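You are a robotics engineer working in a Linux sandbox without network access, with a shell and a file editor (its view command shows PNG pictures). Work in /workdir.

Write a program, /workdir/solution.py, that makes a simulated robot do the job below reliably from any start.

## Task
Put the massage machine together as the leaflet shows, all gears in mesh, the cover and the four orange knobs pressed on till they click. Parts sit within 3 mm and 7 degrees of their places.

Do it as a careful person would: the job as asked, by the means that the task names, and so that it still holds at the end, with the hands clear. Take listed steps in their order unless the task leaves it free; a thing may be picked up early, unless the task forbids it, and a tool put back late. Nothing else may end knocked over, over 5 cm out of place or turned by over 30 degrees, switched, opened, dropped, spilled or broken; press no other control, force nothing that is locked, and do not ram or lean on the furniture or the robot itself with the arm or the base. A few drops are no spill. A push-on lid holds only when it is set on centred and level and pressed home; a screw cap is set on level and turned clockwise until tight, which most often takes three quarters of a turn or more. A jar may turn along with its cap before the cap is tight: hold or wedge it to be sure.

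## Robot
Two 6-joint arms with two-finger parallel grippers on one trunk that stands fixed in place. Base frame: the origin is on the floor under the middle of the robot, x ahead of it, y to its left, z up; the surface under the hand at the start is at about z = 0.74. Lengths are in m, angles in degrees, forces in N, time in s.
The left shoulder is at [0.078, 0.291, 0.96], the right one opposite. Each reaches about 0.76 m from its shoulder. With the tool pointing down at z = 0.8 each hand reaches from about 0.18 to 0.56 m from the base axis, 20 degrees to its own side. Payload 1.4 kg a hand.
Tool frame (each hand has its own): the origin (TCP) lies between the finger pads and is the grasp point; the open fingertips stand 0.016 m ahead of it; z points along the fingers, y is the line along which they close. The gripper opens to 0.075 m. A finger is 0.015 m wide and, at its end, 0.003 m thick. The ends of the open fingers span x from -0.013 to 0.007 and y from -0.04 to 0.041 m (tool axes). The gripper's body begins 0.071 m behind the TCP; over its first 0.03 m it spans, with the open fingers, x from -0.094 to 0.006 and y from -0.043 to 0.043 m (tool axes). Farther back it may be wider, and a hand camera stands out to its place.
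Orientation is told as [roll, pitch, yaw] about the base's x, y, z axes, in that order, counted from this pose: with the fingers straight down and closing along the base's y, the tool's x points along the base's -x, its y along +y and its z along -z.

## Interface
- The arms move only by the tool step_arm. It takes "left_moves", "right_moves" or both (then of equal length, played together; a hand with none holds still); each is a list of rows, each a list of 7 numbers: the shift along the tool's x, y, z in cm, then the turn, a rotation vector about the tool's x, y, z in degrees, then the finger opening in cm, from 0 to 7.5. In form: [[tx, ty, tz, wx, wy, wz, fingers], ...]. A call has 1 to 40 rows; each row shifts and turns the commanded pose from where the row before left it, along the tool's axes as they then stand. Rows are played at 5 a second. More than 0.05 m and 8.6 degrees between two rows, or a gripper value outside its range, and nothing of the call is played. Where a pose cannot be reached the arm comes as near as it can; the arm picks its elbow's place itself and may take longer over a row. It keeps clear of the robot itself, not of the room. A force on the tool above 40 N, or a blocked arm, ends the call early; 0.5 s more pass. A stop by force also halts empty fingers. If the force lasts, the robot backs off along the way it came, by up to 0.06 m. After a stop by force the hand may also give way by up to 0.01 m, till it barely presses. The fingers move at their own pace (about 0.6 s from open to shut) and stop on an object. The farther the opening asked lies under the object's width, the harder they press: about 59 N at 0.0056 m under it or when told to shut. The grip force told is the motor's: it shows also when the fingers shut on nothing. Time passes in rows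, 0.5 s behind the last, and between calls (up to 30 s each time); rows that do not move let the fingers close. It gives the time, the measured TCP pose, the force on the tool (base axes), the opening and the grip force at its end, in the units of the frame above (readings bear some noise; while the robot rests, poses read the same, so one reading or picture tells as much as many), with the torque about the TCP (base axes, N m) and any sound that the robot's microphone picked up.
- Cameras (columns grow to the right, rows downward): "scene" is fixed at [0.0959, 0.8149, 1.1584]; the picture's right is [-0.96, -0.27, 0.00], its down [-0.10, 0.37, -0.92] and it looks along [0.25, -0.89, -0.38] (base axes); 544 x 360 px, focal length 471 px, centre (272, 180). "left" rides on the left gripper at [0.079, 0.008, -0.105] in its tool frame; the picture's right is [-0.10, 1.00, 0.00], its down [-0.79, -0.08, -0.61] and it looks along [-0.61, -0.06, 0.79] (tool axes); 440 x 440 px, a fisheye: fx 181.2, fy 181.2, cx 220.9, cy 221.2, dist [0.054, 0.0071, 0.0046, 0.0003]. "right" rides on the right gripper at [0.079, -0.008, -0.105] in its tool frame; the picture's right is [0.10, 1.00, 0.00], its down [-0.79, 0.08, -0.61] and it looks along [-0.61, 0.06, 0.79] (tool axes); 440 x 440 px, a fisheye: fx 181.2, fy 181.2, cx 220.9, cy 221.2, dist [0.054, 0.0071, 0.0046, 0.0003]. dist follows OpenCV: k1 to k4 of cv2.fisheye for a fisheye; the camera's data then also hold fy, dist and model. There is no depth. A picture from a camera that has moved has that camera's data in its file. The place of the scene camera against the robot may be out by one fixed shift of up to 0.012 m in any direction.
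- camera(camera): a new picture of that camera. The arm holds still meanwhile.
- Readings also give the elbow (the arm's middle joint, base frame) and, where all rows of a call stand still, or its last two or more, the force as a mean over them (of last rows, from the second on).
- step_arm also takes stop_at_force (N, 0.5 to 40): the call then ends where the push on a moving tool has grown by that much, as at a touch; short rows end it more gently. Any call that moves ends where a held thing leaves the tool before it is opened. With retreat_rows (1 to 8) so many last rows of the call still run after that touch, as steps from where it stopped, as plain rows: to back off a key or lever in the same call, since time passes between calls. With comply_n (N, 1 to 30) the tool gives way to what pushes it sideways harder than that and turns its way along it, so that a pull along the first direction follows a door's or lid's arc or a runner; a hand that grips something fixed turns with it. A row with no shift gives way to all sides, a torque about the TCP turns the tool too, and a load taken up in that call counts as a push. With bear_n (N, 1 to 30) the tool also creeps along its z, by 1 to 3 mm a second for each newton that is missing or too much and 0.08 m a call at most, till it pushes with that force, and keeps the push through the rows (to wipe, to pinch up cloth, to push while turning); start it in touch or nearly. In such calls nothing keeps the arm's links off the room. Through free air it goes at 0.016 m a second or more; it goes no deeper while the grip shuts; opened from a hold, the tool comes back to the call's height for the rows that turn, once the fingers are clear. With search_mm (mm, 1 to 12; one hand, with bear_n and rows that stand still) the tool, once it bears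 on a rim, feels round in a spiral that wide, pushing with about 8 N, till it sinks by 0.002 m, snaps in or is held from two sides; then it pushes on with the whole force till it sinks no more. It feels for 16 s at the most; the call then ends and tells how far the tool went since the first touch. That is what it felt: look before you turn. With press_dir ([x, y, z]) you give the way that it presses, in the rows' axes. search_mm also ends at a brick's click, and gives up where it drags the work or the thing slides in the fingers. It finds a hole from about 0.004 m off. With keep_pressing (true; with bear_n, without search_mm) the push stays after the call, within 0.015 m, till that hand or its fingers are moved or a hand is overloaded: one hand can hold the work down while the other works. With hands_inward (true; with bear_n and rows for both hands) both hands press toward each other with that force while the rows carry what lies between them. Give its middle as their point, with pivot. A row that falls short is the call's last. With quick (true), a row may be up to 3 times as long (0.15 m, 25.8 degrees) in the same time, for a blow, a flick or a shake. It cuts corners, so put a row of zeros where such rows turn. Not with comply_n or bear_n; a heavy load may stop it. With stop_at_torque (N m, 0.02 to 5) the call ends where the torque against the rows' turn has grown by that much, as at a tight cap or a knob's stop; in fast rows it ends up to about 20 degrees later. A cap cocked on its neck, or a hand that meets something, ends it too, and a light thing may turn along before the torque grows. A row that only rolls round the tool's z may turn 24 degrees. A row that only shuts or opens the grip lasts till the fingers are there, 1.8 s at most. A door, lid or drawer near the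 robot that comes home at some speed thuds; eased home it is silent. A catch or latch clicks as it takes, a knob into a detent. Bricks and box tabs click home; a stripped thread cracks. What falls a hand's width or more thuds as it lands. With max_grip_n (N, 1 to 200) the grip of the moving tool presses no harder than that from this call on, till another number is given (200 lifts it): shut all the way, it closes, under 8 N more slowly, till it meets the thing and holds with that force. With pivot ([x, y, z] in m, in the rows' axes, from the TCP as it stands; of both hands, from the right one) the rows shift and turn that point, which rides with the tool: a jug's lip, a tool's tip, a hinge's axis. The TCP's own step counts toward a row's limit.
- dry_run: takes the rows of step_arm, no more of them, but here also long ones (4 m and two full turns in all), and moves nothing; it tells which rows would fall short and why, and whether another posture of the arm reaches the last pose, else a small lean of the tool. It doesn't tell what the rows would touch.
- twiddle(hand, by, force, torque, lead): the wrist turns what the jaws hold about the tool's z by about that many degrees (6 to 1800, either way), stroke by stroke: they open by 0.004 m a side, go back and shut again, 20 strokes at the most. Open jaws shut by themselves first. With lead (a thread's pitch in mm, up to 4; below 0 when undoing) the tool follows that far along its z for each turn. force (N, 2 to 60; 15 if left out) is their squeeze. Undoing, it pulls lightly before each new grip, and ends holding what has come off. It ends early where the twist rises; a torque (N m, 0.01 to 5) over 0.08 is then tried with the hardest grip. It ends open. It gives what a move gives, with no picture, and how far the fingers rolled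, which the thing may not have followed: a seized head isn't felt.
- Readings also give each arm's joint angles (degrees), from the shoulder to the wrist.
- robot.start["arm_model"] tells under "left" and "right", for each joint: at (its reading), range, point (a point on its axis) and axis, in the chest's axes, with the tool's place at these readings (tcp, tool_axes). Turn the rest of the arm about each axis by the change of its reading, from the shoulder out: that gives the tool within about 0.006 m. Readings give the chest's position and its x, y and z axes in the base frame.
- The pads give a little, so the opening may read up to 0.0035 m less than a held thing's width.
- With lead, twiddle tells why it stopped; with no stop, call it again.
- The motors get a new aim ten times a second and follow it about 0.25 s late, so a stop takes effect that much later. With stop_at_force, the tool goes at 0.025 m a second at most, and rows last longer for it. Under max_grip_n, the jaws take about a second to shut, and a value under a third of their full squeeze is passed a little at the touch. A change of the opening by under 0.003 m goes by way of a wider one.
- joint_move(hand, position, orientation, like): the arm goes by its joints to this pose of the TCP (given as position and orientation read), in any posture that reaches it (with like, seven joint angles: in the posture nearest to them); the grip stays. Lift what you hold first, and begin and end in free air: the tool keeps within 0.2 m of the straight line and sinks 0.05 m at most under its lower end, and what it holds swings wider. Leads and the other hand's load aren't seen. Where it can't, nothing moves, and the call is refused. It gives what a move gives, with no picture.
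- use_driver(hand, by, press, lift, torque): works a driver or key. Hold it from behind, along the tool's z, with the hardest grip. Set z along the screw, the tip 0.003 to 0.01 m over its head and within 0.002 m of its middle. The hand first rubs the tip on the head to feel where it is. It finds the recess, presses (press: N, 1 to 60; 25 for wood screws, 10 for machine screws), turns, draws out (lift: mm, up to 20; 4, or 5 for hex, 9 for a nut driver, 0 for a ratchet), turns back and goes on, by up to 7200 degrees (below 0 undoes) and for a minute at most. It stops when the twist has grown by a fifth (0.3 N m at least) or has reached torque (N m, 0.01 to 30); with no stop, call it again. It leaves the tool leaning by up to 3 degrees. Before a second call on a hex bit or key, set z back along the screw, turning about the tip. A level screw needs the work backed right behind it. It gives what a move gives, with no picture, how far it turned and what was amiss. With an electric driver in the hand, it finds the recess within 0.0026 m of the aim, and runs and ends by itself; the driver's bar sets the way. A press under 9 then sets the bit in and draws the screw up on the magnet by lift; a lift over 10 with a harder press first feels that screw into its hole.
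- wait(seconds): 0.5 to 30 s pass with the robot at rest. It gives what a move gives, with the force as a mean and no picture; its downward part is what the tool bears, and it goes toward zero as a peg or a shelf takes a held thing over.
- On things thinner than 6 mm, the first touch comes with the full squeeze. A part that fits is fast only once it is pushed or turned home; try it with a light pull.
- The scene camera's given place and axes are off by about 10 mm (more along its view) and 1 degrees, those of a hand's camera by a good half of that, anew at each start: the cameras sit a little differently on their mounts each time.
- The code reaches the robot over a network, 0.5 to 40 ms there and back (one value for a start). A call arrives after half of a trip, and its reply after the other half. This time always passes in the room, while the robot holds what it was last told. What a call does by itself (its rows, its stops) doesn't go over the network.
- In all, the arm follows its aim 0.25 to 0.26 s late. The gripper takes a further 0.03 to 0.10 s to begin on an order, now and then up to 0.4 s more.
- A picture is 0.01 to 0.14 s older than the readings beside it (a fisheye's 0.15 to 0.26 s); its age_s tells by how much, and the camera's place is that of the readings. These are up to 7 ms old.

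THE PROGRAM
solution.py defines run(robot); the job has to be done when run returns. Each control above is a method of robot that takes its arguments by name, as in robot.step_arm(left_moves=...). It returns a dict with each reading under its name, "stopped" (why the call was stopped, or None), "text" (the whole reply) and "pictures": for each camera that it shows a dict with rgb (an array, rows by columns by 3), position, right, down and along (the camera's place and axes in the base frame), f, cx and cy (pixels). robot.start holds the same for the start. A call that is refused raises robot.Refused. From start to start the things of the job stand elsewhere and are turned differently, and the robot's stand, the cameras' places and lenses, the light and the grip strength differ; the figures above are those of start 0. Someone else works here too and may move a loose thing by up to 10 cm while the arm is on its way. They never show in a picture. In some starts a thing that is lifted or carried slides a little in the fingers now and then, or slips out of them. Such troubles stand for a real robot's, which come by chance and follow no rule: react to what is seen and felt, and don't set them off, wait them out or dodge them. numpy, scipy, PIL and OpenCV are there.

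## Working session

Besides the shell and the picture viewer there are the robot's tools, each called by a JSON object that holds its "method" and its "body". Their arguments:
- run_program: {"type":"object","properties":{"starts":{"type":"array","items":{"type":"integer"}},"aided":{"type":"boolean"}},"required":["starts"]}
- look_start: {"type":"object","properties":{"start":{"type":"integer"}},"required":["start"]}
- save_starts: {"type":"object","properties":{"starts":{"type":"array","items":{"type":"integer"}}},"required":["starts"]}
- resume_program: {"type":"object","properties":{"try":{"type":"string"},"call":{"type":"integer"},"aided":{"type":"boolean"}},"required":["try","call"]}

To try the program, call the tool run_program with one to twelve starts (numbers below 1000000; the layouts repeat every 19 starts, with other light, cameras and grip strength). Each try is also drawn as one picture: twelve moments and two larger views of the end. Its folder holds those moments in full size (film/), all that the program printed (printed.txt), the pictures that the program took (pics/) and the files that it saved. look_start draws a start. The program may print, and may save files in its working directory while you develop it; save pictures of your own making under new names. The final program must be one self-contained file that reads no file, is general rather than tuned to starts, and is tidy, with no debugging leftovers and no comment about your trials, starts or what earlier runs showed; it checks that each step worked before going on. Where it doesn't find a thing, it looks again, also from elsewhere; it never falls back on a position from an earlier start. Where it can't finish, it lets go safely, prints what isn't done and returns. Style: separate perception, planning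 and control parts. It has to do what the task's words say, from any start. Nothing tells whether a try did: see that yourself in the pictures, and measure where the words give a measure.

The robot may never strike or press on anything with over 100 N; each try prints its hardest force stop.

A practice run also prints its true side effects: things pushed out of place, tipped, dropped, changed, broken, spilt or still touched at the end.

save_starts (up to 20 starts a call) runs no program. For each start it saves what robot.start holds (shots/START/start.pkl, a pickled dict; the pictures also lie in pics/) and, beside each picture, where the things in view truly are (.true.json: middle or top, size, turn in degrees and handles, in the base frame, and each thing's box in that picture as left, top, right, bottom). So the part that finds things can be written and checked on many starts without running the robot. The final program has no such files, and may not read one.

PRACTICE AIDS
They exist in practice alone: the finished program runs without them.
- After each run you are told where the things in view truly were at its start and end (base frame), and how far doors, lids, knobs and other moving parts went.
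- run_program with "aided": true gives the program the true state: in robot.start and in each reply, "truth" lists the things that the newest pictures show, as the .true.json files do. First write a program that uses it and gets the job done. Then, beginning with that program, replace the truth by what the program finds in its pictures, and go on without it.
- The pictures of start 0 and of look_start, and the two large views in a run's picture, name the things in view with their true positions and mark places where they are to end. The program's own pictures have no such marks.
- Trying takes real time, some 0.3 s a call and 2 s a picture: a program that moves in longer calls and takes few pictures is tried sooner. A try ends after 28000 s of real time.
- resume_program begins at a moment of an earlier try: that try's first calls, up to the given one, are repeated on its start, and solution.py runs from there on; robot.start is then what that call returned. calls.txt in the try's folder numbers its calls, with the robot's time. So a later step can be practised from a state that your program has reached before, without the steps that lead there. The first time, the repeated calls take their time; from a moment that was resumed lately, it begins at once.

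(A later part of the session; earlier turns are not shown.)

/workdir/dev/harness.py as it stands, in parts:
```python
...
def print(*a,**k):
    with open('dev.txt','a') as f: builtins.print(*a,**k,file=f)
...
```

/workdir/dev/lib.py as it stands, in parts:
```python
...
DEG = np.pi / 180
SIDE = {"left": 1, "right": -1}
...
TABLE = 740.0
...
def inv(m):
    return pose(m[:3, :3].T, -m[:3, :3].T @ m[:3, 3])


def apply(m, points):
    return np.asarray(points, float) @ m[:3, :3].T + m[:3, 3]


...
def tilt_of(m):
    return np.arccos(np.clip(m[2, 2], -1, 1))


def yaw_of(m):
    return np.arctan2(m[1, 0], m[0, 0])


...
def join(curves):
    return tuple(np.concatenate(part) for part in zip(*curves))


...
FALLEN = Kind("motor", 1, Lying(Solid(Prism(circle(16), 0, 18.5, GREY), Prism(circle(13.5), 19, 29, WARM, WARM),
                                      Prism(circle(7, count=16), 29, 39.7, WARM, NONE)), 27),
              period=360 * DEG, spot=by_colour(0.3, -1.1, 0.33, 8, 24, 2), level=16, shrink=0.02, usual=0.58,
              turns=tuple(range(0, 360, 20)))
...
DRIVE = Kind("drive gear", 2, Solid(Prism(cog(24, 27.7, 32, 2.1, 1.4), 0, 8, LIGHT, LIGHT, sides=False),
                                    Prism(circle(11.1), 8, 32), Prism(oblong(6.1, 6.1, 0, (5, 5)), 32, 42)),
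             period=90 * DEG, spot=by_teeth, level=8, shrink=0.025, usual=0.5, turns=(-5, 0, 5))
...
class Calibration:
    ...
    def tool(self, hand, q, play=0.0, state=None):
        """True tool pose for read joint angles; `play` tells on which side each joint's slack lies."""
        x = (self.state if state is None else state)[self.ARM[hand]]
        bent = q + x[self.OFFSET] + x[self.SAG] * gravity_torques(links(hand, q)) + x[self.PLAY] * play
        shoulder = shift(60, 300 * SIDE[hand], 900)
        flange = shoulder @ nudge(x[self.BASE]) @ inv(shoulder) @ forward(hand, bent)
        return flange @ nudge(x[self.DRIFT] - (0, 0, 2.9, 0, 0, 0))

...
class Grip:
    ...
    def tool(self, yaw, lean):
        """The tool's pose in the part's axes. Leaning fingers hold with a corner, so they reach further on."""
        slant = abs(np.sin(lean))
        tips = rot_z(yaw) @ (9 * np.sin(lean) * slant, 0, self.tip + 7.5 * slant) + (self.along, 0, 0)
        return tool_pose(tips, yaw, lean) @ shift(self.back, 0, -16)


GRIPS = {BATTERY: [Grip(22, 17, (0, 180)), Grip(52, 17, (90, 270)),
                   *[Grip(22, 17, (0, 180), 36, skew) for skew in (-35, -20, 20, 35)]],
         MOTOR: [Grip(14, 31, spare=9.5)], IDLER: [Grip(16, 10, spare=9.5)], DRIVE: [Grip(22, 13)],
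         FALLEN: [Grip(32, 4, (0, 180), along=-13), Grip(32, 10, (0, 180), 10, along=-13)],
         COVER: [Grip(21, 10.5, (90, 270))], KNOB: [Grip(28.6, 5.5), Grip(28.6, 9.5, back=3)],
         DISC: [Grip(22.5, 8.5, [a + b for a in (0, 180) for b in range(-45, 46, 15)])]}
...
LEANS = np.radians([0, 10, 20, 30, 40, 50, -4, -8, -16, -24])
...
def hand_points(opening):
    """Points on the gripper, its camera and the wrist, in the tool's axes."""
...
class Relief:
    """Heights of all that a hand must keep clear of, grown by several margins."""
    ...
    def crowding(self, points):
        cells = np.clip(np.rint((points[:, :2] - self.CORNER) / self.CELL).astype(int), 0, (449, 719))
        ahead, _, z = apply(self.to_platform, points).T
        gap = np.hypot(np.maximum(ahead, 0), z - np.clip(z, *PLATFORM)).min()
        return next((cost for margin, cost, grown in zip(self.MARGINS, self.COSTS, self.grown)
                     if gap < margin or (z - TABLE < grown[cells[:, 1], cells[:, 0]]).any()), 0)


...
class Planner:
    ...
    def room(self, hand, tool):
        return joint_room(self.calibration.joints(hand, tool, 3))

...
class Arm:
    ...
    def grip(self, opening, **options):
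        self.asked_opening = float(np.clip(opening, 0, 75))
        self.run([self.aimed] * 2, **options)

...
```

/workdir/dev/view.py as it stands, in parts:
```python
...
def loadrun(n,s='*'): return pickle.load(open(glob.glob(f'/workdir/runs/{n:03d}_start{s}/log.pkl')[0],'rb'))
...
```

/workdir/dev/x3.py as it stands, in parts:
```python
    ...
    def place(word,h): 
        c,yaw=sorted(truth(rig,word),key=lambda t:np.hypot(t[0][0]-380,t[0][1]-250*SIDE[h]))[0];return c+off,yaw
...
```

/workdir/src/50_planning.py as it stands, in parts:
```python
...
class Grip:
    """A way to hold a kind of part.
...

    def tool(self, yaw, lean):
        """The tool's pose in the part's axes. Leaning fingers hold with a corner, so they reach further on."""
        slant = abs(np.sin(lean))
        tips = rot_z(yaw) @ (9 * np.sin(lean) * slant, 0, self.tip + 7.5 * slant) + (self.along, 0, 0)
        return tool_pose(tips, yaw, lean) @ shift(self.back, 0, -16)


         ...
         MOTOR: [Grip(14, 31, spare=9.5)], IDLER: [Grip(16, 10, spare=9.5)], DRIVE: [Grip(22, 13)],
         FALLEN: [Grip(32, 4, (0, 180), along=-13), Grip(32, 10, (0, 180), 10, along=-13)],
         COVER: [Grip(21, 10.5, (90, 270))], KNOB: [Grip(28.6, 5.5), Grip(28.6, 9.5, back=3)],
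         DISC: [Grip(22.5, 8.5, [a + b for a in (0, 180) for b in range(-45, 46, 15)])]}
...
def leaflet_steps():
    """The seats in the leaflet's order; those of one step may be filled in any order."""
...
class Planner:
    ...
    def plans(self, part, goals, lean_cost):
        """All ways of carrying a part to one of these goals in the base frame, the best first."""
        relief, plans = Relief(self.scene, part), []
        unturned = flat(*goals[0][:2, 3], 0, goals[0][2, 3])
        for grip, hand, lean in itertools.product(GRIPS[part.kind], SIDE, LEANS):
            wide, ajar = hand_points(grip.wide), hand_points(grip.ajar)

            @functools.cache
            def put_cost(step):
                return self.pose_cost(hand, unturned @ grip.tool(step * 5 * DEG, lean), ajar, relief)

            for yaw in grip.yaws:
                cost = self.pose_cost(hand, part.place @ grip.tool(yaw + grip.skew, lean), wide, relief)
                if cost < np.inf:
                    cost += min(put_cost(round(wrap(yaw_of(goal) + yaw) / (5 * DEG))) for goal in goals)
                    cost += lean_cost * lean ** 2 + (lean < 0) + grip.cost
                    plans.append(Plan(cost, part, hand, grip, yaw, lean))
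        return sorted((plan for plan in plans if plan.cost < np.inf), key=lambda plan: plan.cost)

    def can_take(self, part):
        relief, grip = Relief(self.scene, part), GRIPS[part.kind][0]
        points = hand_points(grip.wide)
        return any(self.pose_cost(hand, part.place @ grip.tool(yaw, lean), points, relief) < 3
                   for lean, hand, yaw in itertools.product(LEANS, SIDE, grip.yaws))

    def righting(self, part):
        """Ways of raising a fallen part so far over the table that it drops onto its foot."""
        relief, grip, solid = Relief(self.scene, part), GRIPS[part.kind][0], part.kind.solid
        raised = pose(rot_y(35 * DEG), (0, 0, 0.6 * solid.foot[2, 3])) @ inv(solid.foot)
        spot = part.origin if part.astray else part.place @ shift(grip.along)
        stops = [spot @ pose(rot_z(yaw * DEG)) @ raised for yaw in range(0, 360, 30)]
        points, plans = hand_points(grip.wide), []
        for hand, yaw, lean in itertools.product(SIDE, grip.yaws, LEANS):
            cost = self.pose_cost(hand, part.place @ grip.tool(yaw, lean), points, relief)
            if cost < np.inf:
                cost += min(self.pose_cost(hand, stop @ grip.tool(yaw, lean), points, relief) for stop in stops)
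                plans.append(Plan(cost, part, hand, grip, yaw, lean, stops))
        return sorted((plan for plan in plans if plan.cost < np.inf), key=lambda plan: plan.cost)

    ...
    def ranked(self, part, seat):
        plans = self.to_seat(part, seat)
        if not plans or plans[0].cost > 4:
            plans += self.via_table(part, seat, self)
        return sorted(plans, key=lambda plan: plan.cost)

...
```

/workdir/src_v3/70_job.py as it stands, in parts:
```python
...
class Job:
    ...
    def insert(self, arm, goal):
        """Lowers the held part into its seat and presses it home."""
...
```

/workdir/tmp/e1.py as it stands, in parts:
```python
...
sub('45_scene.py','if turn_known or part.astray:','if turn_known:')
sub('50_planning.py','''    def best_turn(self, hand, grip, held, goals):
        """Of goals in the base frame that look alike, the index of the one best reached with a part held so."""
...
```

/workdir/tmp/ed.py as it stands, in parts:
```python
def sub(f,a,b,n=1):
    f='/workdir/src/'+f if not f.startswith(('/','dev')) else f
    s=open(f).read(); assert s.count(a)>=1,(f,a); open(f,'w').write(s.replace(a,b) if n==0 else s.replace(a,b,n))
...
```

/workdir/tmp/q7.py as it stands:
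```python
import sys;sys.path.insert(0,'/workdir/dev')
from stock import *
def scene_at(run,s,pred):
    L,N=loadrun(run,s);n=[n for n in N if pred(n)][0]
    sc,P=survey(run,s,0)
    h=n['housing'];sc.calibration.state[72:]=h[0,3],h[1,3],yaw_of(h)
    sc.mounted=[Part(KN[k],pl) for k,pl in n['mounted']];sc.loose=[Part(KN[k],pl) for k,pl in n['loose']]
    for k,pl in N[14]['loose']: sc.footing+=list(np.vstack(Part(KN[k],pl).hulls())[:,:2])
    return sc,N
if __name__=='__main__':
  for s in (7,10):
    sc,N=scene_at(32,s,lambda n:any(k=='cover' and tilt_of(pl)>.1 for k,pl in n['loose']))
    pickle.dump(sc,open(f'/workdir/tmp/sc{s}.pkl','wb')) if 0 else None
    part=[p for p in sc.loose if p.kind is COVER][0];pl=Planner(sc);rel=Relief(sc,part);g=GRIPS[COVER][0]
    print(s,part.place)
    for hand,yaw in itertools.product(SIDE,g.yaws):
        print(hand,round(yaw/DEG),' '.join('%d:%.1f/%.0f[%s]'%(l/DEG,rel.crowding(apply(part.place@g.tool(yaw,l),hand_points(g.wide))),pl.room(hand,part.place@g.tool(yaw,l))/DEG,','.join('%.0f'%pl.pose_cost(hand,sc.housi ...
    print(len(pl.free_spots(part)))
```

{"method": "run_program", "body": {"starts": [7,10,13,15,16,18,21,22,17,20], "aided": true}}

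```text
start 7: the program ran to its end; ended at 704 s after 349 calls; force stops 0; side effects: none; picture: runs/033_start7/film.png
truly, at the start (base frame, m): machine housing middle [0.453, -0.203, 0.765], turned -88.0 degrees; gear motor middle [0.631, 0.106, 0.76], turned 128.0 degrees; battery pack middle [0.611, -0.067, 0.757], turned 3.0 degrees; idler gear middle [0.492, 0.171, 0.75], turned -112.0 degrees; drive gear middle [0.614, 0.015, 0.761], turned 0.0 degrees; kneading disc middle [0.488, 0.025, 0.751], turned -90.0 degrees; idler gear middle [0.595, -0.143, 0.75], turned 126.0 degrees; drive gear middle [0.719, -0.43, 0.761], turned -105.0 degrees; kneading disc middle [0.372, 0.089, 0.751], turned -68.0 degrees; massage knob middle [0.313, -0.175, 0.753], turned 87.0 degrees; massage knob middle [0.398, -0.015, 0.753], turned 37.0 degrees; massage knob middle [0.33, -0.002, 0.753], turned 56.0 degrees; massage knob middle [0.32, -0.119, 0.753], turned -129.0 degrees; machine cover middle [0.474, -0.443, 0.752], turned 171.0 degrees
truly, at the end (base frame, m): machine housing middle [0.453, -0.203, 0.765], turned -88.0 degrees; gear motor middle [0.631, 0.106, 0.76], turned 128.0 degrees; battery pack middle [0.611, -0.067, 0.757], turned 3.0 degrees; idler gear middle [0.492, 0.171, 0.75], turned -112.0 degrees; kneading disc middle [0.455, -0.264, 0.809], turned -170.0 degrees; idler gear middle [0.595, -0.143, 0.75], turned 126.0 degrees; drive gear middle [0.45, -0.142, 0.788], turned -89.0 degrees; kneading disc middle [0.45, -0.143, 0.809], turned 91.0 degrees; massage knob middle [0.309, -0.174, 0.753], turned 86.0 degrees; massage knob middle [0.398, -0.015, 0.753], turned 37.0 degrees; massage knob middle [0.33, -0.002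, 0.753], turned 56.0 degrees; massage knob middle [0.32, -0.119, 0.753], turned -129.0 degrees; machine cover middle [0.453, -0.203, 0.798], turned 92.0 degrees

start 10: the program ran to its end; ended at 650 s after 332 calls; force stops 0; side effects: none; picture: runs/033_start10/film.png
truly, at the start (base frame, m): machine housing middle [0.411, -0.01, 0.765], turned -90.0 degrees; gear motor middle [0.553, 0.002, 0.76], turned -104.0 degrees; battery pack middle [0.541, -0.241, 0.757], turned -22.0 degrees; idler gear middle [0.434, 0.274, 0.75], turned 170.0 degrees; drive gear middle [0.591, 0.273, 0.761], turned 75.0 degrees; kneading disc middle [0.431, 0.179, 0.751], turned -94.0 degrees; idler gear middle [0.49, -0.171, 0.75], turned 59.0 degrees; drive gear middle [0.596, -0.086, 0.761], turned -72.0 degrees; kneading disc middle [0.312, 0.213, 0.751], turned -172.0 degrees; massage knob middle [0.593, 0.197, 0.753], turned 128.0 degrees; massage knob middle [0.296, 0.06, 0.753], turned 34.0 degrees; massage knob middle [0.292, -0.043, 0.753], turned 85.0 degrees; massage knob middle [0.281, -0.118, 0.753], turned 74.0 degrees; machine cover middle [0.347, -0.296, 0.752], turned 174.0 degrees
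truly, at the end (base frame, m): machine housing middle [0.411, -0.01, 0.765], turned -90.0 degrees; gear motor middle [0.553, 0.002, 0.76], turned -104.0 degrees; battery pack middle [0.541, -0.241, 0.757], turned -22.0 degrees; idler gear middle [0.434, 0.274, 0.75], turned 170.0 degrees; kneading disc middle [0.41, 0.051, 0.809], turned -90.0 degrees; idler gear middle [0.49, -0.171, 0.75], turned 59.0 degrees; drive gear middle [0.411, -0.07, 0.788], turned -82.0 degrees; kneading disc middle [0.41, -0.071, 0.809], turned 8.0 degrees; massage knob middle [0.593, 0.197, 0.753], turned 128.0 degrees; massage knob middle [0.321, 0.059, 0.753], turned 38.0 degrees; massage knob middle [0.291, -0.059, 0.753], turned 105.0 degrees; massage knob middle [0.281, -0.118, 0.753], turned 74.0 degrees; machine cover middle [0.411, -0.01, 0.798], turned 90.0 degrees; green plug middle [0.509, -0.674, 0.748], turned 1.0 degrees

start 13: the program ran to its end; ended at 685 s after 338 calls; force stops 0; side effects: none; picture: runs/033_start13/film.png
truly, at the start (base frame, m): machine housing middle [0.361, -0.01, 0.765], turned -90.0 degrees; gear motor middle [0.545, 0.192, 0.76], turned 43.0 degrees; battery pack middle [0.494, -0.338, 0.757], turned -88.0 degrees; idler gear middle [0.498, -0.071, 0.75], turned 83.0 degrees; drive gear middle [0.509, 0.093, 0.761], turned -95.0 degrees; kneading disc middle [0.42, 0.329, 0.751], turned 179.0 degrees; idler gear middle [0.595, -0.289, 0.75], turned 113.0 degrees; drive gear middle [0.508, -0.163, 0.761], turned -35.0 degrees; kneading disc middle [0.257, 0.177, 0.751], turned -89.0 degrees; massage knob middle [0.339, 0.301, 0.753], turned -147.0 degrees; massage knob middle [0.382, 0.15, 0.753], turned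 -13.0 degrees; massage knob middle [0.226, -0.018, 0.753], turned -35.0 degrees; massage knob middle [0.248, -0.086, 0.753], turned 96.0 degrees; machine cover middle [0.324, -0.217, 0.752], turned -2.0 degrees; machine leaflet middle [0.697, 0.056, 0.873], turned -89.0 degrees
truly, at the end (base frame, m): machine housing middle [0.361, -0.01, 0.765], turned -90.0 degrees; gear motor middle [0.545, 0.192, 0.76], turned 43.0 degrees; battery pack middle [0.494, -0.338, 0.757], turned -88.0 degrees; idler gear middle [0.498, -0.071, 0.75], turned 83.0 degrees; kneading disc middle [0.361, 0.05, 0.809], turned 90.0 degrees; idler gear middle [0.595, -0.289, 0.75], turned 113.0 degrees; kneading disc middle [0.361, -0.07, 0.809], turned -174.0 degrees; massage knob middle [0.339, 0.301, 0.753], turned -147.0 degrees; massage knob middle [0.382, 0.15, 0.753], turned -13.0 degrees; massage knob middle [0.226, -0.018, 0.753], turned -35.0 degrees; massage knob middle [0.466, -0.003, 0.753], turned -101.0 degrees; machine cover middle [0.361, -0.01, 0.798], turned -90.0 degrees; green plug middle [0.459, -0.674, 0.748], turned 1.0 degrees; black plug middle [0.543, -0.676, 0.748], turned 1.0 degrees

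start 15: the program ran to its end; ended at 886 s after 433 calls; force stops 0; side effects: none; picture: runs/033_start15/film.png
truly, at the start (base frame, m): machine housing middle [0.461, -0.06, 0.765], turned -90.0 degrees; gear motor middle [0.591, -0.043, 0.76], turned 170.0 degrees; battery pack middle [0.58, -0.231, 0.757], turned -159.0 degrees; idler gear middle [0.519, 0.119, 0.75], turned 52.0 degrees; drive gear middle [0.636, 0.246, 0.761], turned -31.0 degrees; kneading disc middle [0.485, 0.243, 0.751], turned -52.0 degrees; idler gear middle [0.654, -0.216, 0.75], turned 161.0 degrees; drive gear middle [0.594, -0.141, 0.761], turned -89.0 degrees; kneading disc middle [0.355, 0.207, 0.751], turned 82.0 degrees; massage knob middle [0.32, 0.095, 0.753], turned -126.0 degrees; massage knob middle [0.429, 0.099, 0.753], turned -145.0 degrees; massage knob middle [0.339, 0.0, 0.753], turned 105.0 degrees; massage knob middle [0.329, -0.091, 0.753], turned 88.0 degrees; machine cover middle [0.415, -0.318, 0.752], turned 101.0 degrees
truly, at the end (base frame, m): machine housing middle [0.461, -0.06, 0.765], turned -90.0 degrees; gear motor middle [0.591, -0.043, 0.76], turned 170.0 degrees; battery pack middle [0.58, -0.231, 0.757], turned -159.0 degrees; idler gear middle [0.519, 0.119, 0.75], turned 52.0 degrees; kneading disc middle [0.461, 0.001, 0.809], turned 89.0 degrees; idler gear middle [0.654, -0.216, 0.75], turned 161.0 degrees; kneading disc middle [0.461, -0.121, 0.809], turned 8.0 degrees; massage knob middle [0.46, -0.028, 0.819], turned -66.0 degrees; massage knob middle [0.429, 0.099, 0.753], turned -145.0 degrees; massage knob middle [0.339, 0.0, 0.753], turned 105.0 degrees; massage knob middle [0.368, -0.064, 0.754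], turned -121.0 degrees; machine cover middle [0.461, -0.06, 0.798], turned 90.0 degrees

start 16: the program ran to its end; ended at 718 s after 359 calls; force stops 0; side effects: none; picture: runs/033_start16/film.png
truly, at the start (base frame, m): machine housing middle [0.411, 0.04, 0.765], turned -90.0 degrees; gear motor middle [0.536, 0.139, 0.76], turned 176.0 degrees; battery pack middle [0.541, -0.297, 0.757], turned -73.0 degrees; idler gear middle [0.494, 0.375, 0.75], turned -165.0 degrees; drive gear middle [0.56, -0.045, 0.761], turned 42.0 degrees; kneading disc middle [0.441, 0.261, 0.751], turned -94.0 degrees; idler gear middle [0.607, -0.179, 0.75], turned 37.0 degrees; drive gear middle [0.702, -0.226, 0.761], turned -135.0 degrees; kneading disc middle [0.32, 0.28, 0.751], turned 32.0 degrees; massage knob middle [0.286, 0.14, 0.753], turned 94.0 degrees; massage knob middle [0.276, 0.076, 0.753], turned -10.0 degrees; massage knob middle [0.285, 0.006, 0.753], turned 101.0 degrees; massage knob middle [0.29, -0.046, 0.753], turned 109.0 degrees; machine cover middle [0.384, -0.173, 0.752], turned -2.0 degrees; green plug middle [0.509, -0.624, 0.748], turned 1.0 degrees; black plug middle [0.593, -0.626, 0.748], turned 1.0 degrees
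truly, at the end (base frame, m): machine housing middle [0.411, 0.04, 0.765], turned -90.0 degrees; gear motor middle [0.536, 0.139, 0.76], turned 176.0 degrees; battery pack middle [0.541, -0.297, 0.757], turned -73.0 degrees; idler gear middle [0.494, 0.375, 0.75], turned -165.0 degrees; kneading disc middle [0.411, -0.02, 0.809], turned 8.0 degrees; idler gear middle [0.607, -0.179, 0.75], turned 37.0 degrees; kneading disc middle [0.411, 0.101, 0.809], turned 90.0 degrees; massage knob middle [0.286, 0.14, 0.753], turned 94.0 degrees; massage knob middle [0.276, 0.076, 0.753], turned -10.0 degrees; massage knob middle [0.285, 0.006, 0.753], turned 101.0 degrees; massage knob middle [0.29, -0.046, 0.753], turned 109.0 degrees; machine cover middle [0.411, 0.04, 0.798], turned -90.0 degrees; green plug middle [0.509, -0.624, 0.748], turned 1.0 degrees; black plug middle [0.593, -0.626, 0.748], turned 1.0 degrees

start 18: the program ran to its end; ended at 660 s after 275 calls; force stops 0; side effects: none; picture: runs/033_start18/film.png
truly, at the start (base frame, m): machine housing middle [0.314, -0.068, 0.765], turned 93.0 degrees; gear motor middle [0.486, -0.006, 0.76], turned -153.0 degrees; battery pack middle [0.489, -0.242, 0.757], turned -84.0 degrees; idler gear middle [0.467, 0.267, 0.75], turned -20.0 degrees; drive gear middle [0.46, 0.139, 0.761], turned 100.0 degrees; kneading disc middle [0.271, 0.135, 0.751], turned 72.0 degrees; idler gear middle [0.477, -0.31, 0.75], turned 46.0 degrees; drive gear middle [0.458, -0.114, 0.761], turned -68.0 degrees; kneading disc middle [0.221, 0.312, 0.751], turned 76.0 degrees; massage knob middle [0.378, 0.257, 0.753], turned 94.0 degrees; massage knob middle [0.174, -0.057, 0.753], turned 94.0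 degrees; massage knob middle [0.183, -0.191, 0.753], turned -65.0 degrees; massage knob middle [0.369, 0.113, 0.753], turned 171.0 degrees; machine cover middle [0.298, -0.328, 0.752], turned -5.0 degrees; machine leaflet middle [0.652, -0.034, 0.873], turned -87.0 degrees
truly, at the end (base frame, m): machine housing middle [0.314, -0.068, 0.765], turned 93.0 degrees; gear motor middle [0.486, -0.006, 0.76], turned -153.0 degrees; battery pack middle [0.489, -0.242, 0.757], turned -84.0 degrees; idler gear middle [0.467, 0.267, 0.75], turned -20.0 degrees; drive gear middle [0.311, -0.007, 0.788], turned 10.0 degrees; kneading disc middle [0.271, 0.135, 0.751], turned 72.0 degrees; idler gear middle [0.477, -0.31, 0.75], turned 46.0 degrees; drive gear middle [0.316, -0.128, 0.788], turned -88.0 degrees; kneading disc middle [0.221, 0.312, 0.751], turned 76.0 degrees; massage knob middle [0.378, 0.257, 0.753], turned 94.0 degrees; massage knob middle [0.459, -0.184, 0.753], turned -172.0 degrees; massage knob middle [0.183, -0.191, 0.753], turned -65.0 degrees; massage knob middle [0.369, 0.113, 0.753], turned 171.0 degrees; machine cover middle [0.174, 0.018, 0.77], turned -88.0 degrees; green plug middle [0.409, -0.674, 0.748], turned 1.0 degrees; black plug middle [0.493, -0.676, 0.748], turned 1.0 degrees
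Stopped no cover was found within reach

start 21: the program ran to its end; ended at 818 s after 408 calls; force stops 0; side effects: none; picture: runs/033_start21/film.png
truly, at the start (base frame, m): machine housing middle [0.464, -0.048, 0.765], turned -90.0 degrees; gear motor middle [0.588, 0.016, 0.76], turned -130.0 degrees; battery pack middle [0.586, -0.285, 0.757], turned -75.0 degrees; idler gear middle [0.473, 0.249, 0.75], turned 174.0 degrees; drive gear middle [0.604, 0.204, 0.761], turned -63.0 degrees; kneading disc middle [0.488, 0.125, 0.751], turned -90.0 degrees; idler gear middle [0.656, -0.302, 0.75], turned -56.0 degrees; drive gear middle [0.638, -0.11, 0.761], turned 67.0 degrees; kneading disc middle [0.364, 0.248, 0.751], turned 99.0 degrees; massage knob middle [0.328, 0.031, 0.753], turned -59.0 degrees; massage knob middle [0.331, -0.086, 0.753], turned -91.0 degrees; massage knob middle [0.428, -0.243, 0.753], turned -54.0 degrees; massage knob middle [0.413, 0.113, 0.753], turned -169.0 degrees; machine cover middle [0.423, -0.374, 0.752], turned 5.0 degrees
truly, at the end (base frame, m): machine housing middle [0.464, -0.048, 0.765], turned -90.0 degrees; gear motor middle [0.588, 0.016, 0.76], turned -130.0 degrees; idler gear middle [0.473, 0.249, 0.75], turned 174.0 degrees; kneading disc middle [0.465, -0.109, 0.809], turned -172.0 degrees; kneading disc middle [0.464, 0.013, 0.809], turned 90.0 degrees; massage knob middle [0.464, -0.016, 0.819], turned -42.0 degrees; massage knob middle [0.331, -0.087, 0.753], turned -92.0 degrees; massage knob middle [0.352, -0.057, 0.754], turned -53.0 degrees; massage knob middle [0.413, 0.113, 0.753], turned -169.0 degrees; machine cover middle [0.464, -0.048, 0.798], turned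 90.0 degrees

start 22: the program ran to its end; ended at 709 s after 377 calls; force stops 0; side effects: none; picture: runs/033_start22/film.png
truly, at the start (base frame, m): machine housing middle [0.312, 0.049, 0.765], turned -88.0 degrees; gear motor middle [0.435, 0.051, 0.76], turned -83.0 degrees; battery pack middle [0.544, -0.244, 0.757], turned -5.0 degrees; idler gear middle [0.474, 0.215, 0.75], turned -73.0 degrees; drive gear middle [0.463, 0.127, 0.761], turned -75.0 degrees; kneading disc middle [0.352, 0.252, 0.751], turned -90.0 degrees; idler gear middle [0.445, -0.233, 0.75], turned -77.0 degrees; drive gear middle [0.458, -0.145, 0.761], turned -114.0 degrees; kneading disc middle [0.226, 0.304, 0.751], turned -17.0 degrees; massage knob middle [0.537, 0.279, 0.753], turned -67.0 degrees; massage knob middle [0.179, 0.139, 0.753], turned 106.0 degrees; massage knob middle [0.206, 0.213, 0.753], turned 65.0 degrees; massage knob middle [0.188, -0.021, 0.753], turned 20.0 degrees; machine cover middle [0.267, -0.185, 0.752], turned 4.0 degrees; machine leaflet middle [0.642, 0.022, 0.873], turned -84.0 degrees
truly, at the end (base frame, m): machine housing middle [0.312, 0.05, 0.765], turned -88.0 degrees; gear motor middle [0.433, 0.051, 0.76], turned -83.0 degrees; battery pack middle [0.544, -0.244, 0.757], turned -5.0 degrees; idler gear middle [0.484, 0.219, 0.751], turned -74.0 degrees; kneading disc middle [0.309, 0.11, 0.809], turned 93.0 degrees; idler gear middle [0.445, -0.233, 0.75], turned -77.0 degrees; kneading disc middle [0.314, -0.01, 0.809], turned 10.0 degrees; massage knob middle [0.537, 0.279, 0.753], turned -67.0 degrees; massage knob middle [0.196, -0.077, 0.753], turned 79.0 degrees; massage knob middle [0.206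, 0.213, 0.753], turned 65.0 degrees; massage knob middle [0.429, -0.012, 0.753], turned -22.0 degrees; machine cover middle [0.312, 0.05, 0.798], turned -87.0 degrees; green plug middle [0.409, -0.624, 0.748], turned 1.0 degrees; black plug middle [0.493, -0.626, 0.748], turned 1.0 degrees; yellow plug middle [0.579, -0.624, 0.748], turned 179.0 degrees

start 17: the program ran to its end; ended at 857 s after 334 calls; force stops 0; side effects: none; picture: runs/033_start17/film.png
truly, at the start (base frame, m): machine housing middle [0.468, -0.119, 0.765], turned -89.0 degrees; gear motor middle [0.614, 0.069, 0.76], turned -159.0 degrees; battery pack middle [0.638, -0.268, 0.757], turned -31.0 degrees; idler gear middle [0.55, 0.148, 0.75], turned 29.0 degrees; drive gear middle [0.62, -0.014, 0.761], turned 122.0 degrees; kneading disc middle [0.443, 0.213, 0.751], turned 3.0 degrees; idler gear middle [0.621, -0.399, 0.75], turned -90.0 degrees; drive gear middle [0.614, -0.108, 0.761], turned -90.0 degrees; kneading disc middle [0.38, 0.092, 0.751], turned 163.0 degrees; massage knob middle [0.517, 0.063, 0.753], turned -44.0 degrees; massage knob middle [0.341, -0.01, 0.753], turned -43.0 degrees; massage knob middle [0.328, -0.089, 0.753], turned 74.0 degrees; massage knob middle [0.325, -0.144, 0.753], turned 86.0 degrees; machine cover middle [0.44, -0.336, 0.752], turned 6.0 degrees
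truly, at the end (base frame, m): machine housing middle [0.578, 0.126, 0.786], turned 11.0 degrees; battery pack middle [0.586, 0.084, 0.79], turned -169.0 degrees; idler gear middle [0.55, 0.148, 0.75], turned 29.0 degrees; drive gear middle [0.62, -0.014, 0.761], turned 122.0 degrees; kneading disc middle [0.443, 0.213, 0.751], turned 3.0 degrees; idler gear middle [0.621, -0.399, 0.75], turned -90.0 degrees; drive gear middle [0.614, -0.108, 0.761], turned -90.0 degrees; kneading disc middle [0.38, 0.092, 0.751], turned 163.0 degrees; massage knob middle [0.562, 0.103, 0.753], turned -37.0 degrees; massage knob middle [0.341, -0.01, 0.753], turned -43.0 degrees; massage knob middle [0.328, -0.089, 0.753], turned 74.0 degrees; massage knob middle [0.325, -0.144, 0.753], turned 86.0 degrees; machine cover middle [0.44, -0.336, 0.752], turned 6.0 degrees
Stopped the motor is no longer in its place

start 20: the program ran to its end; ended at 971 s after 421 calls; force stops 0; side effects: none; picture: runs/033_start20/film.png
truly, at the start (base frame, m): machine housing middle [0.455, 0.02, 0.765], turned -90.0 degrees; gear motor middle [0.435, 0.348, 0.76], turned -136.0 degrees; battery pack middle [0.603, -0.156, 0.757], turned -115.0 degrees; idler gear middle [0.576, 0.36, 0.75], turned -84.0 degrees; drive gear middle [0.588, 0.142, 0.761], turned -94.0 degrees; kneading disc middle [0.519, 0.254, 0.751], turned -87.0 degrees; idler gear middle [0.654, -0.265, 0.75], turned -45.0 degrees; drive gear middle [0.587, -0.025, 0.761], turned -91.0 degrees; kneading disc middle [0.405, 0.221, 0.751], turned -99.0 degrees; massage knob middle [0.324, 0.098, 0.753], turned -166.0 degrees; massage knob middle [0.581, 0.073, 0.753], turned 4.0 degrees; massage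 knob middle [0.309, 0.042, 0.753], turned 154.0 degrees; massage knob middle [0.331, -0.05, 0.753], turned 100.0 degrees; machine cover middle [0.432, -0.221, 0.752], turned 166.0 degrees
truly, at the end (base frame, m): machine housing middle [0.455, 0.02, 0.765], turned -90.0 degrees; gear motor middle [0.483, 0.036, 0.767], turned -2.0 degrees; battery pack middle [0.412, 0.02, 0.764], turned -90.0 degrees; idler gear middle [0.455, 0.035, 0.777], turned -103.0 degrees; drive gear middle [0.489, -0.06, 0.781], turned -119.0 degrees; kneading disc middle [0.519, 0.254, 0.751], turned -87.0 degrees; idler gear middle [0.455, 0.005, 0.777], turned -91.0 degrees; drive gear middle [0.587, -0.025, 0.761], turned -91.0 degrees; kneading disc middle [0.405, 0.221, 0.751], turned -99.0 degrees; massage knob middle [0.324, 0.098, 0.753], turned -166.0 degrees; massage knob middle [0.581, 0.073, 0.753], turned 4.0 degrees; massage knob middle [0.309, 0.042, 0.753], turned 154.0 degrees; massage knob middle [0.331, -0.05, 0.753], turned 100.0 degrees; machine cover middle [0.432, -0.221, 0.752], turned 166.0 degrees; green plug middle [0.559, -0.624, 0.748], turned 1.0 degrees
Stopped no drive gear was found within reach
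```

```bash
cd /workdir; grep -n "STRAYS\|DROP\|Trying\|PICK\|Stopped\|gripped\|stopped" runs/033_start17/dev.txt | cut -c1-200 | head -60; echo; grep -n "STRAYS\|DROP\|Trying\|PICK\|Stopped" runs/033_start18/dev.txt | cut -c1-200; echo; grep -n "STRAYS\|DROP\|Trying\|PICK\|Stopped" runs/033_start20/dev.txt | cut -c1-200
```

```text
6:#31 t82 PICK battery right lean 30 heading -30 width 22 cost 3.0 via table
11:  #36 gripped True w21.2 [ 9.4  0.  32.7]
13:#47 t110 PICK battery right lean 0 heading 2 width 52 cost 0.6 
18:  #53 gripped True w51.4 [-0.4 -0.1 34.5]
37:#83 t160 PICK motor left lean 30 heading -16 width 14 cost 3.1 
42:  #88 gripped True w12.4 [19.   0.2 46.8]
43:DROP motor at [ 39.9 -52.7  55.3]
44:Trying again, because test drop.
45:STRAYS motor [('astray', 'F', [56.0, -56.0, 6.0], 1)]
50:#126 t263 PICK motor right lean -4 heading -90 width 32 cost 2.6 via table
55:  #131 gripped True w33.5 [-14.2   1.5  19.1]
57:Trying again, because the motor is no longer in its place.
58:STRAYS motor []
65:STRAYS motor []
78:STRAYS motor []
102:Trying again, because the motor is no longer in its place.
103:STRAYS motor []
106:STRAYS motor []
113:STRAYS motor []
127:Stopped the motor is no longer in its place

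7:#31 t80 PICK knob right lean -4 heading 0 width 28.6 cost 4.3 via table
15:#48 t106 PICK drive gear right lean 0 heading 22 width 22 cost 1.0 
34:#69 t135 PICK drive gear left lean 0 heading 10 width 22 cost 1.0 
52:#93 t167 PICK cover right lean 0 heading 85 width 21 cost 0.0 
58:DROP cover at [83.2 70.6 78.8]
60:Trying again, because test drop.
61:STRAYS cover []
63:STRAYS cover []
65:STRAYS cover []
67:Trying again, because no cover was found within reach.
68:STRAYS cover []
70:STRAYS cover []
72:STRAYS cover []
74:Stopped no cover was found within reach

8:#31 t80 PICK battery right lean 30 heading -25 width 52 cost 3.0 
25:#58 t118 PICK motor left lean 10 heading 8 width 14 cost 0.3 
31:DROP motor at [-1.2 18.3 62.9]
32:Trying again, because test drop.
33:STRAYS motor [('astray', '', [-1.0, 18.0, 20.0], 0)]
40:#101 t217 PICK motor left lean 10 heading -113 width 14 cost 0.3 
57:#126 t261 PICK idler left lean 0 heading 98 width 16 cost 1.0 
63:DROP idler at [-25.1 -41.   63. ]
64:Trying again, because test drop.
65:STRAYS idler [('astray', '', [-23.0, -41.0, 44.0], 1)]
73:#169 t357 PICK idler left lean 0 heading -17 width 16 cost 1.0 
90:#194 t397 PICK idler right lean 40 heading 15 width 16 cost 4.0 via table
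97:#213 t428 PICK idler left lean 10 heading 61 width 16 cost 1.3 
114:#232 t458 PICK drive gear left lean 20 heading -4 width 22 cost 1.5 
122:DROP drive gear at [66.   8.8 58.5]
123:Trying again, because test drop.
124:STRAYS drive gear [('table', '', [45.0, 132.0, 0.0], 0), ('astray', '', [73.0, 24.0, 25.0], 32)]
131:Trying again, because no drive gear was found within reach.
132:STRAYS drive gear [('astray', '', [74.0, 24.0, 25.0], 32), ('table', '', [46.0, 132.0, 0.0], 0)]
135:Trying again, because no drive gear was found within reach.
136:STRAYS drive gear [('astray', '', [74.0, 24.0, 25.0], 32), ('table', '', [46.0, 132.0, 0.0], 0)]
139:Trying again, because no drive gear was found within reach.
140:STRAYS drive gear [('astray', '', [73.0, 24.0, 26.0], 32), ('table', '', [45.0, 132.0, 0.0], 0)]
147:Trying again, because no drive gear was found within reach.
148:STRAYS drive gear [('astray', '', [74.0, 24.0, 25.0], 32), ('table', '', [46.0, 131.0, 0.0], 0)]
153:Trying again, because no drive gear was found within reach.
154:STRAYS drive gear [('astray', '', [74.0, 24.0, 26.0], 32), ('table', '', [45.0, 133.0, 0.0], 0)]
161:Stopped no drive gear was found within reach
```

View /workdir/runs/033_start17/film.png

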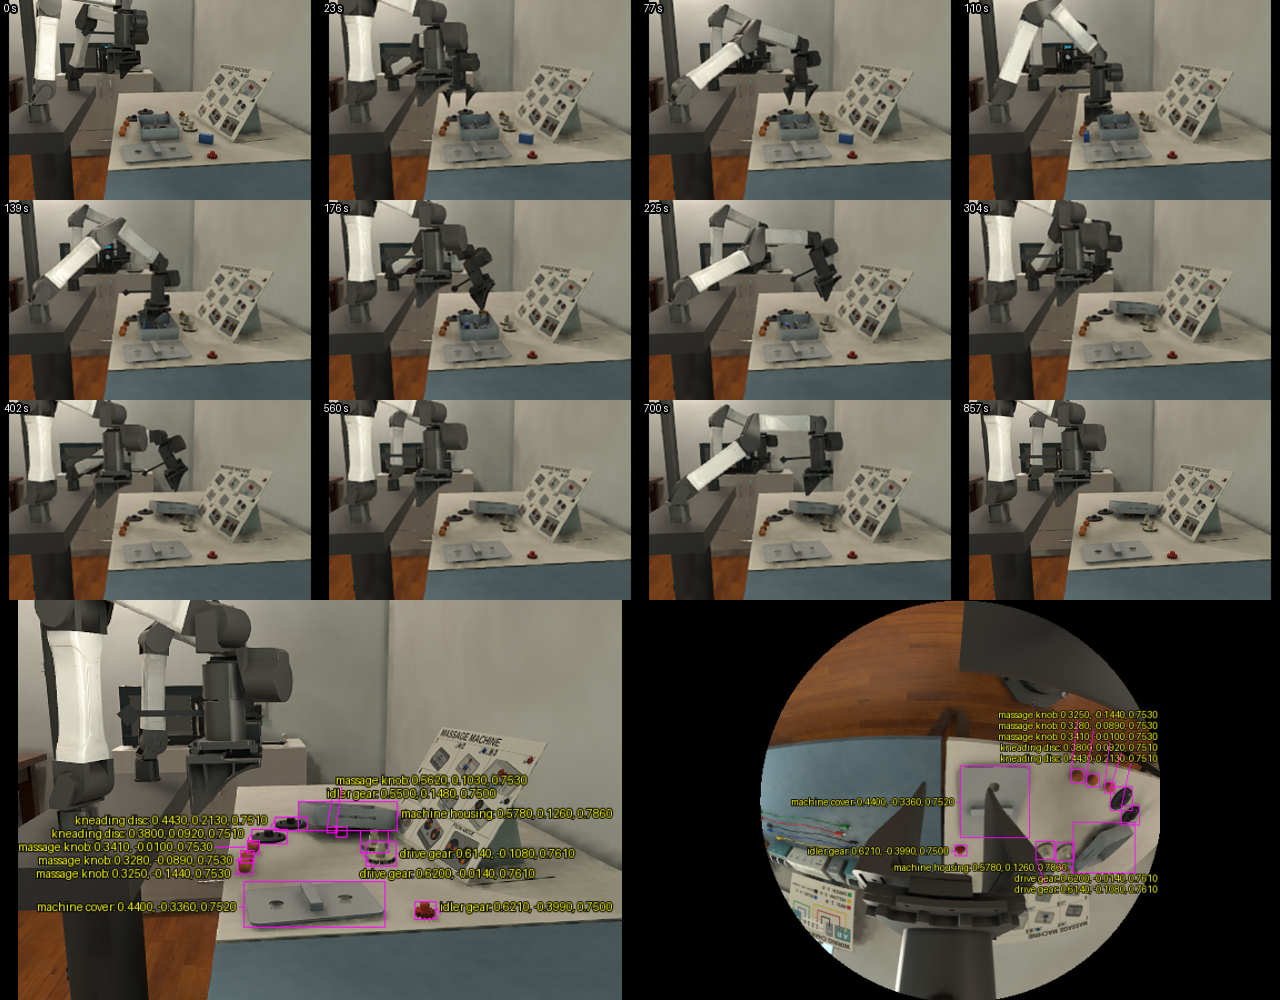

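```bash
cd /workdir; export OMP_NUM_THREADS=1 OPENBLAS_NUM_THREADS=1; grep -n "class Lying" -A32 src/25_solids.py; cat > tmp/q10.py <<'E'
import sys;sys.path.insert(0,'/workdir/tmp')
from q7 import *
sc,N=scene_at(33,20,lambda n:any(k=='drive gear' and tilt_of(pl)>.3 for k,pl in n['loose']))
part=[p for p in sc.loose if p.kind is DRIVE and p.astray][0];pl=Planner(sc);rel=Relief(sc,part);g=GRIPS[DRIVE][0]
print(inv(sc.housing)@part.place*[10,10,10,1])
for hand in SIDE:
  for yaw in g.yaws:
    print(hand,round(yaw/DEG),' '.join('%d:%.1f/%.0f'%(l/DEG,rel.crowding(apply(part.place@g.tool(yaw,l),hand_points(g.wide))),pl.room(hand,part.place@g.tool(yaw,l))/DEG) for l in LEANS))
E
python tmp/q10.py | grep -v "^[a-z]* [0-9]*\( -\?[0-9]*:inf/-\?[0-9]*\)*$"; ls runs/033_start20/pics | tail -30 | head -5
```

```text
119:class Lying(Solid):
120-    """A round solid on its side, with its top toward x; `origin` is a height on its axis."""
121-
122-    def __init__(self, solid, origin):
123-        half = solid.height / 2
124-        super().__init__(Prism(oblong(half, solid.radius) + (half - origin, 0), 0, 2 * solid.radius))
125-        self.solid, self.foot = solid, pose(rot_y(90 * DEG), (-origin, 0, solid.radius))
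126-        self.base = apply(self.foot, solid.base)
127-
128-    def all_edges(self, eye):
129-        points, tangents, kinds, shown = self.solid.all_edges(apply(inv(self.foot), eye))
130-        return apply(self.foot, points), tangents @ self.foot[:3, :3].T, kinds, shown
[[-1.05 -9.46  3.08 73.28]
 [ 9.05  0.38  4.24 24.02]
 [-4.12  3.23  8.52 24.93]
 [ 0.    0.    0.    1.  ]]
left 90 0:inf/-57 10:inf/-57 20:inf/-57 29:inf/-57 40:inf/-57 50:inf/-57 -4:inf/-57 -8:inf/-57 -16:inf/-57 -24:3.0/-57
left 105 0:inf/-57 10:inf/-57 20:inf/-57 29:inf/-57 40:inf/-57 50:inf/-57 -4:inf/-57 -8:3.0/-57 -16:3.0/-57 -24:1.0/-57
left 120 0:3.0/-57 10:inf/-57 20:inf/-57 29:inf/-57 40:inf/-57 50:inf/-57 -4:1.0/-57 -8:1.0/-57 -16:1.0/-57 -24:1.0/-57
left 135 0:inf/-57 10:inf/-57 20:inf/-57 29:inf/-57 40:inf/-57 50:inf/-57 -4:inf/-57 -8:inf/-57 -16:3.0/-57 -24:3.0/-57
left 270 0:inf/-57 10:inf/-57 20:inf/-57 29:3.0/-57 40:3.0/-57 50:inf/-57 -4:inf/-57 -8:inf/-57 -16:inf/-57 -24:inf/-57
left 285 0:inf/-57 10:inf/-57 20:inf/-57 29:inf/-57 40:3.0/-57 50:1.0/-57 -4:inf/-57 -8:inf/-57 -16:inf/-57 -24:inf/-57
left 300 0:inf/-57 10:inf/-57 20:inf/-57 29:inf/-57 40:3.0/-57 50:3.0/-57 -4:inf/-57 -8:inf/-57 -16:inf/-57 -24:inf/-57
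right 90 0:inf/-57 10:inf/-57 20:inf/-57 29:inf/-57 40:inf/7 50:inf/15 -4:inf/-57 -8:inf/-57 -16:inf/-57 -24:3.0/-57
right 105 0:inf/-57 10:inf/-57 20:inf/-57 29:inf/-57 40:inf/-57 50:inf/-57 -4:inf/-57 -8:3.0/-57 -16:3.0/-57 -24:1.0/-57
right 120 0:3.0/-57 10:inf/-57 20:inf/-57 29:inf/-57 40:inf/-57 50:inf/-57 -4:1.0/-57 -8:1.0/-57 -16:1.0/-57 -24:1.0/-57
right 135 0:inf/-57 10:inf/-57 20:inf/-57 29:inf/-57 40:inf/-57 50:inf/-57 -4:inf/-57 -8:inf/-2 -16:3.0/8 -24:3.0/11
right 270 0:inf/-57 10:inf/-57 20:inf/-57 29:3.0/-57 40:3.0/-57 50:inf/-57 -4:inf/-57 -8:inf/-57 -16:inf/0 -24:inf/7
right 285 0:inf/-57 10:inf/-57 20:inf/-57 29:inf/-57 40:3.0/-57 50:1.0/-57 -4:inf/-57 -8:inf/-57 -16:inf/-57 -24:inf/-57
right 300 0:inf/-57 10:inf/-57 20:inf/-57 29:inf/-57 40:3.0/-57 50:3.0/-57 -4:inf/-57 -8:inf/-57 -16:inf/-57 -24:inf/-57
433_left.json
433_left.png
434_right.json
434_right.png
438_left.json
```

View /workdir/runs/033_start20/film.png

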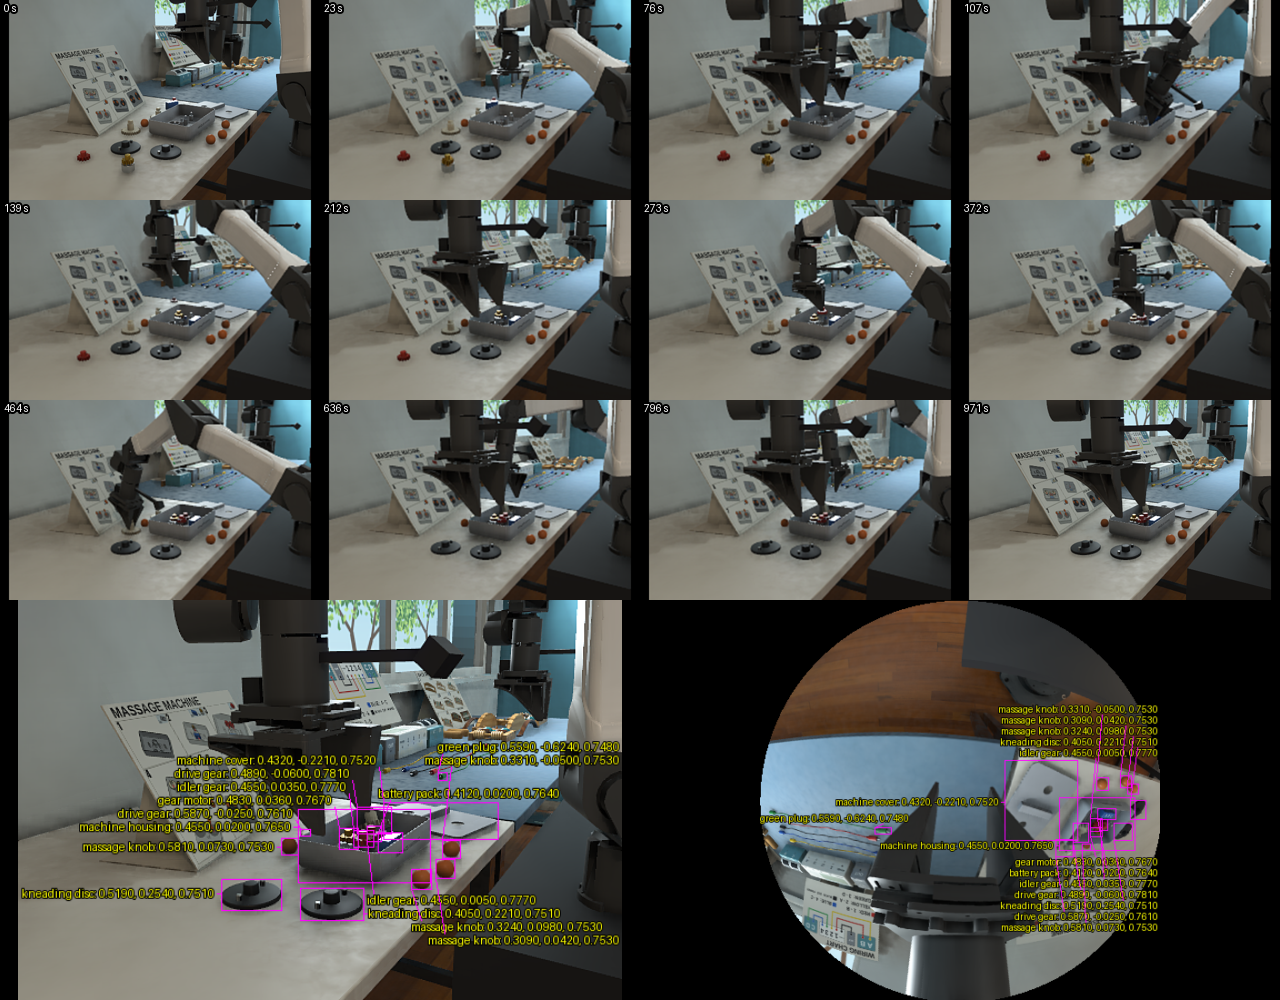

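```bash
cd /workdir/tmp; export OMP_NUM_THREADS=1 OPENBLAS_NUM_THREADS=1; cat > e3.py <<'E'
from ed import *
sub('50_planning.py','''    def tool(self, yaw, lean):
        """The tool's pose in the part's axes.''','''    def swept(self):
        """Points that the hand passes as it shuts."""
        return np.vstack([hand_points(self.wide), hand_points(self.ajar)])

    def tool(self, yaw, lean):
        """The tool's pose in the part's axes.''')
sub('50_planning.py','''         FALLEN: [Grip(32, 4, (0, 180), along=-13), Grip(32, 10, (0, 180), 10, along=-13)],
''','''         FALLEN: [Grip(32, 4, (0, 180), along=-13), Grip(32, 10, (0, 180), 10, along=-13),
                  Grip(39.7, 10, (90, 270), 10, along=-7)],
''')
sub('50_planning.py','wide, ajar = hand_points(grip.wide), hand_points(grip.ajar)','swept, ajar = grip.swept(), hand_points(grip.ajar)')
sub('50_planning.py','grip.tool(yaw + grip.skew, lean), wide, relief)','grip.tool(yaw + grip.skew, lean), swept, relief)')
sub('50_planning.py','''        points = hand_points(grip.wide)
        return any(''','''        points = grip.swept()
        return any(''')
sub('50_planning.py','points, plans = hand_points(grip.wide), []','points, plans = grip.swept(), []')
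E
python e3.py; cd ..; ./build.sh dev/none.py; cat > tmp/q11.py <<'E'
import sys;sys.path.insert(0,'/workdir/tmp')
from q7 import *
import stock
for run,s in ((33,17),(32,2),(32,5),(32,11),(32,14)):
    try:
        L,N=loadrun(run,s)
    except Exception as e: print(run,s,e);continue
    for n in N:
        m=[pl for k,pl in n['loose'] if k=='motor' and (pl[2,3]>TABLE+5 or tilt_of(pl)>.07)]
        if m: break
    else: print(run,s,'none');continue
    sc,N=scene_at(run,s,lambda k:k is n or k['call']==n['call'])
    part=[p for p in sc.loose if p.kind.name=='motor'][0]
    line=[l for l in open(f'/workdir/runs/{run:03d}_start{s}/dev.txt') if l.startswith('STRAYS motor [(')][0]
    if "'F'" in line: part.kind=FALLEN
    part.origin=[pl for k,pl in N[14]['loose'] if k=='motor'][0]
    pl=Planner(sc);R=pl.ranked(part,leaflet_steps()[1][0])
    print(run,s,line.strip(),round(yaw_of(inv(sc.housing)@part.place)/DEG),[(p.hand,p.grip.width,p.grip.tip,round(p.lean/DEG),round(p.cost,1),bool(p.stops)) for p in R[:5]])
E
python tmp/q11.py
```

```text
33 17 STRAYS motor [('astray', 'F', [56.0, -56.0, 6.0], 1)] -2 []
32 2 list index out of range
32 5 STRAYS motor [('astray', '', [87.0, 12.0, 7.0], 1)] 79 [('right', 14, 31, 0, np.float64(0.6), False), ('right', 14, 31, 10, np.float64(0.6), False), ('right', 14, 31, 0, np.float64(0.7), False), ('right', 14, 31, 10, np.float64(0.9), False), ('left', 14, 31, 0, np.float64(1.3), False)]
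32 11 list index out of range
32 14 list index out of range
```

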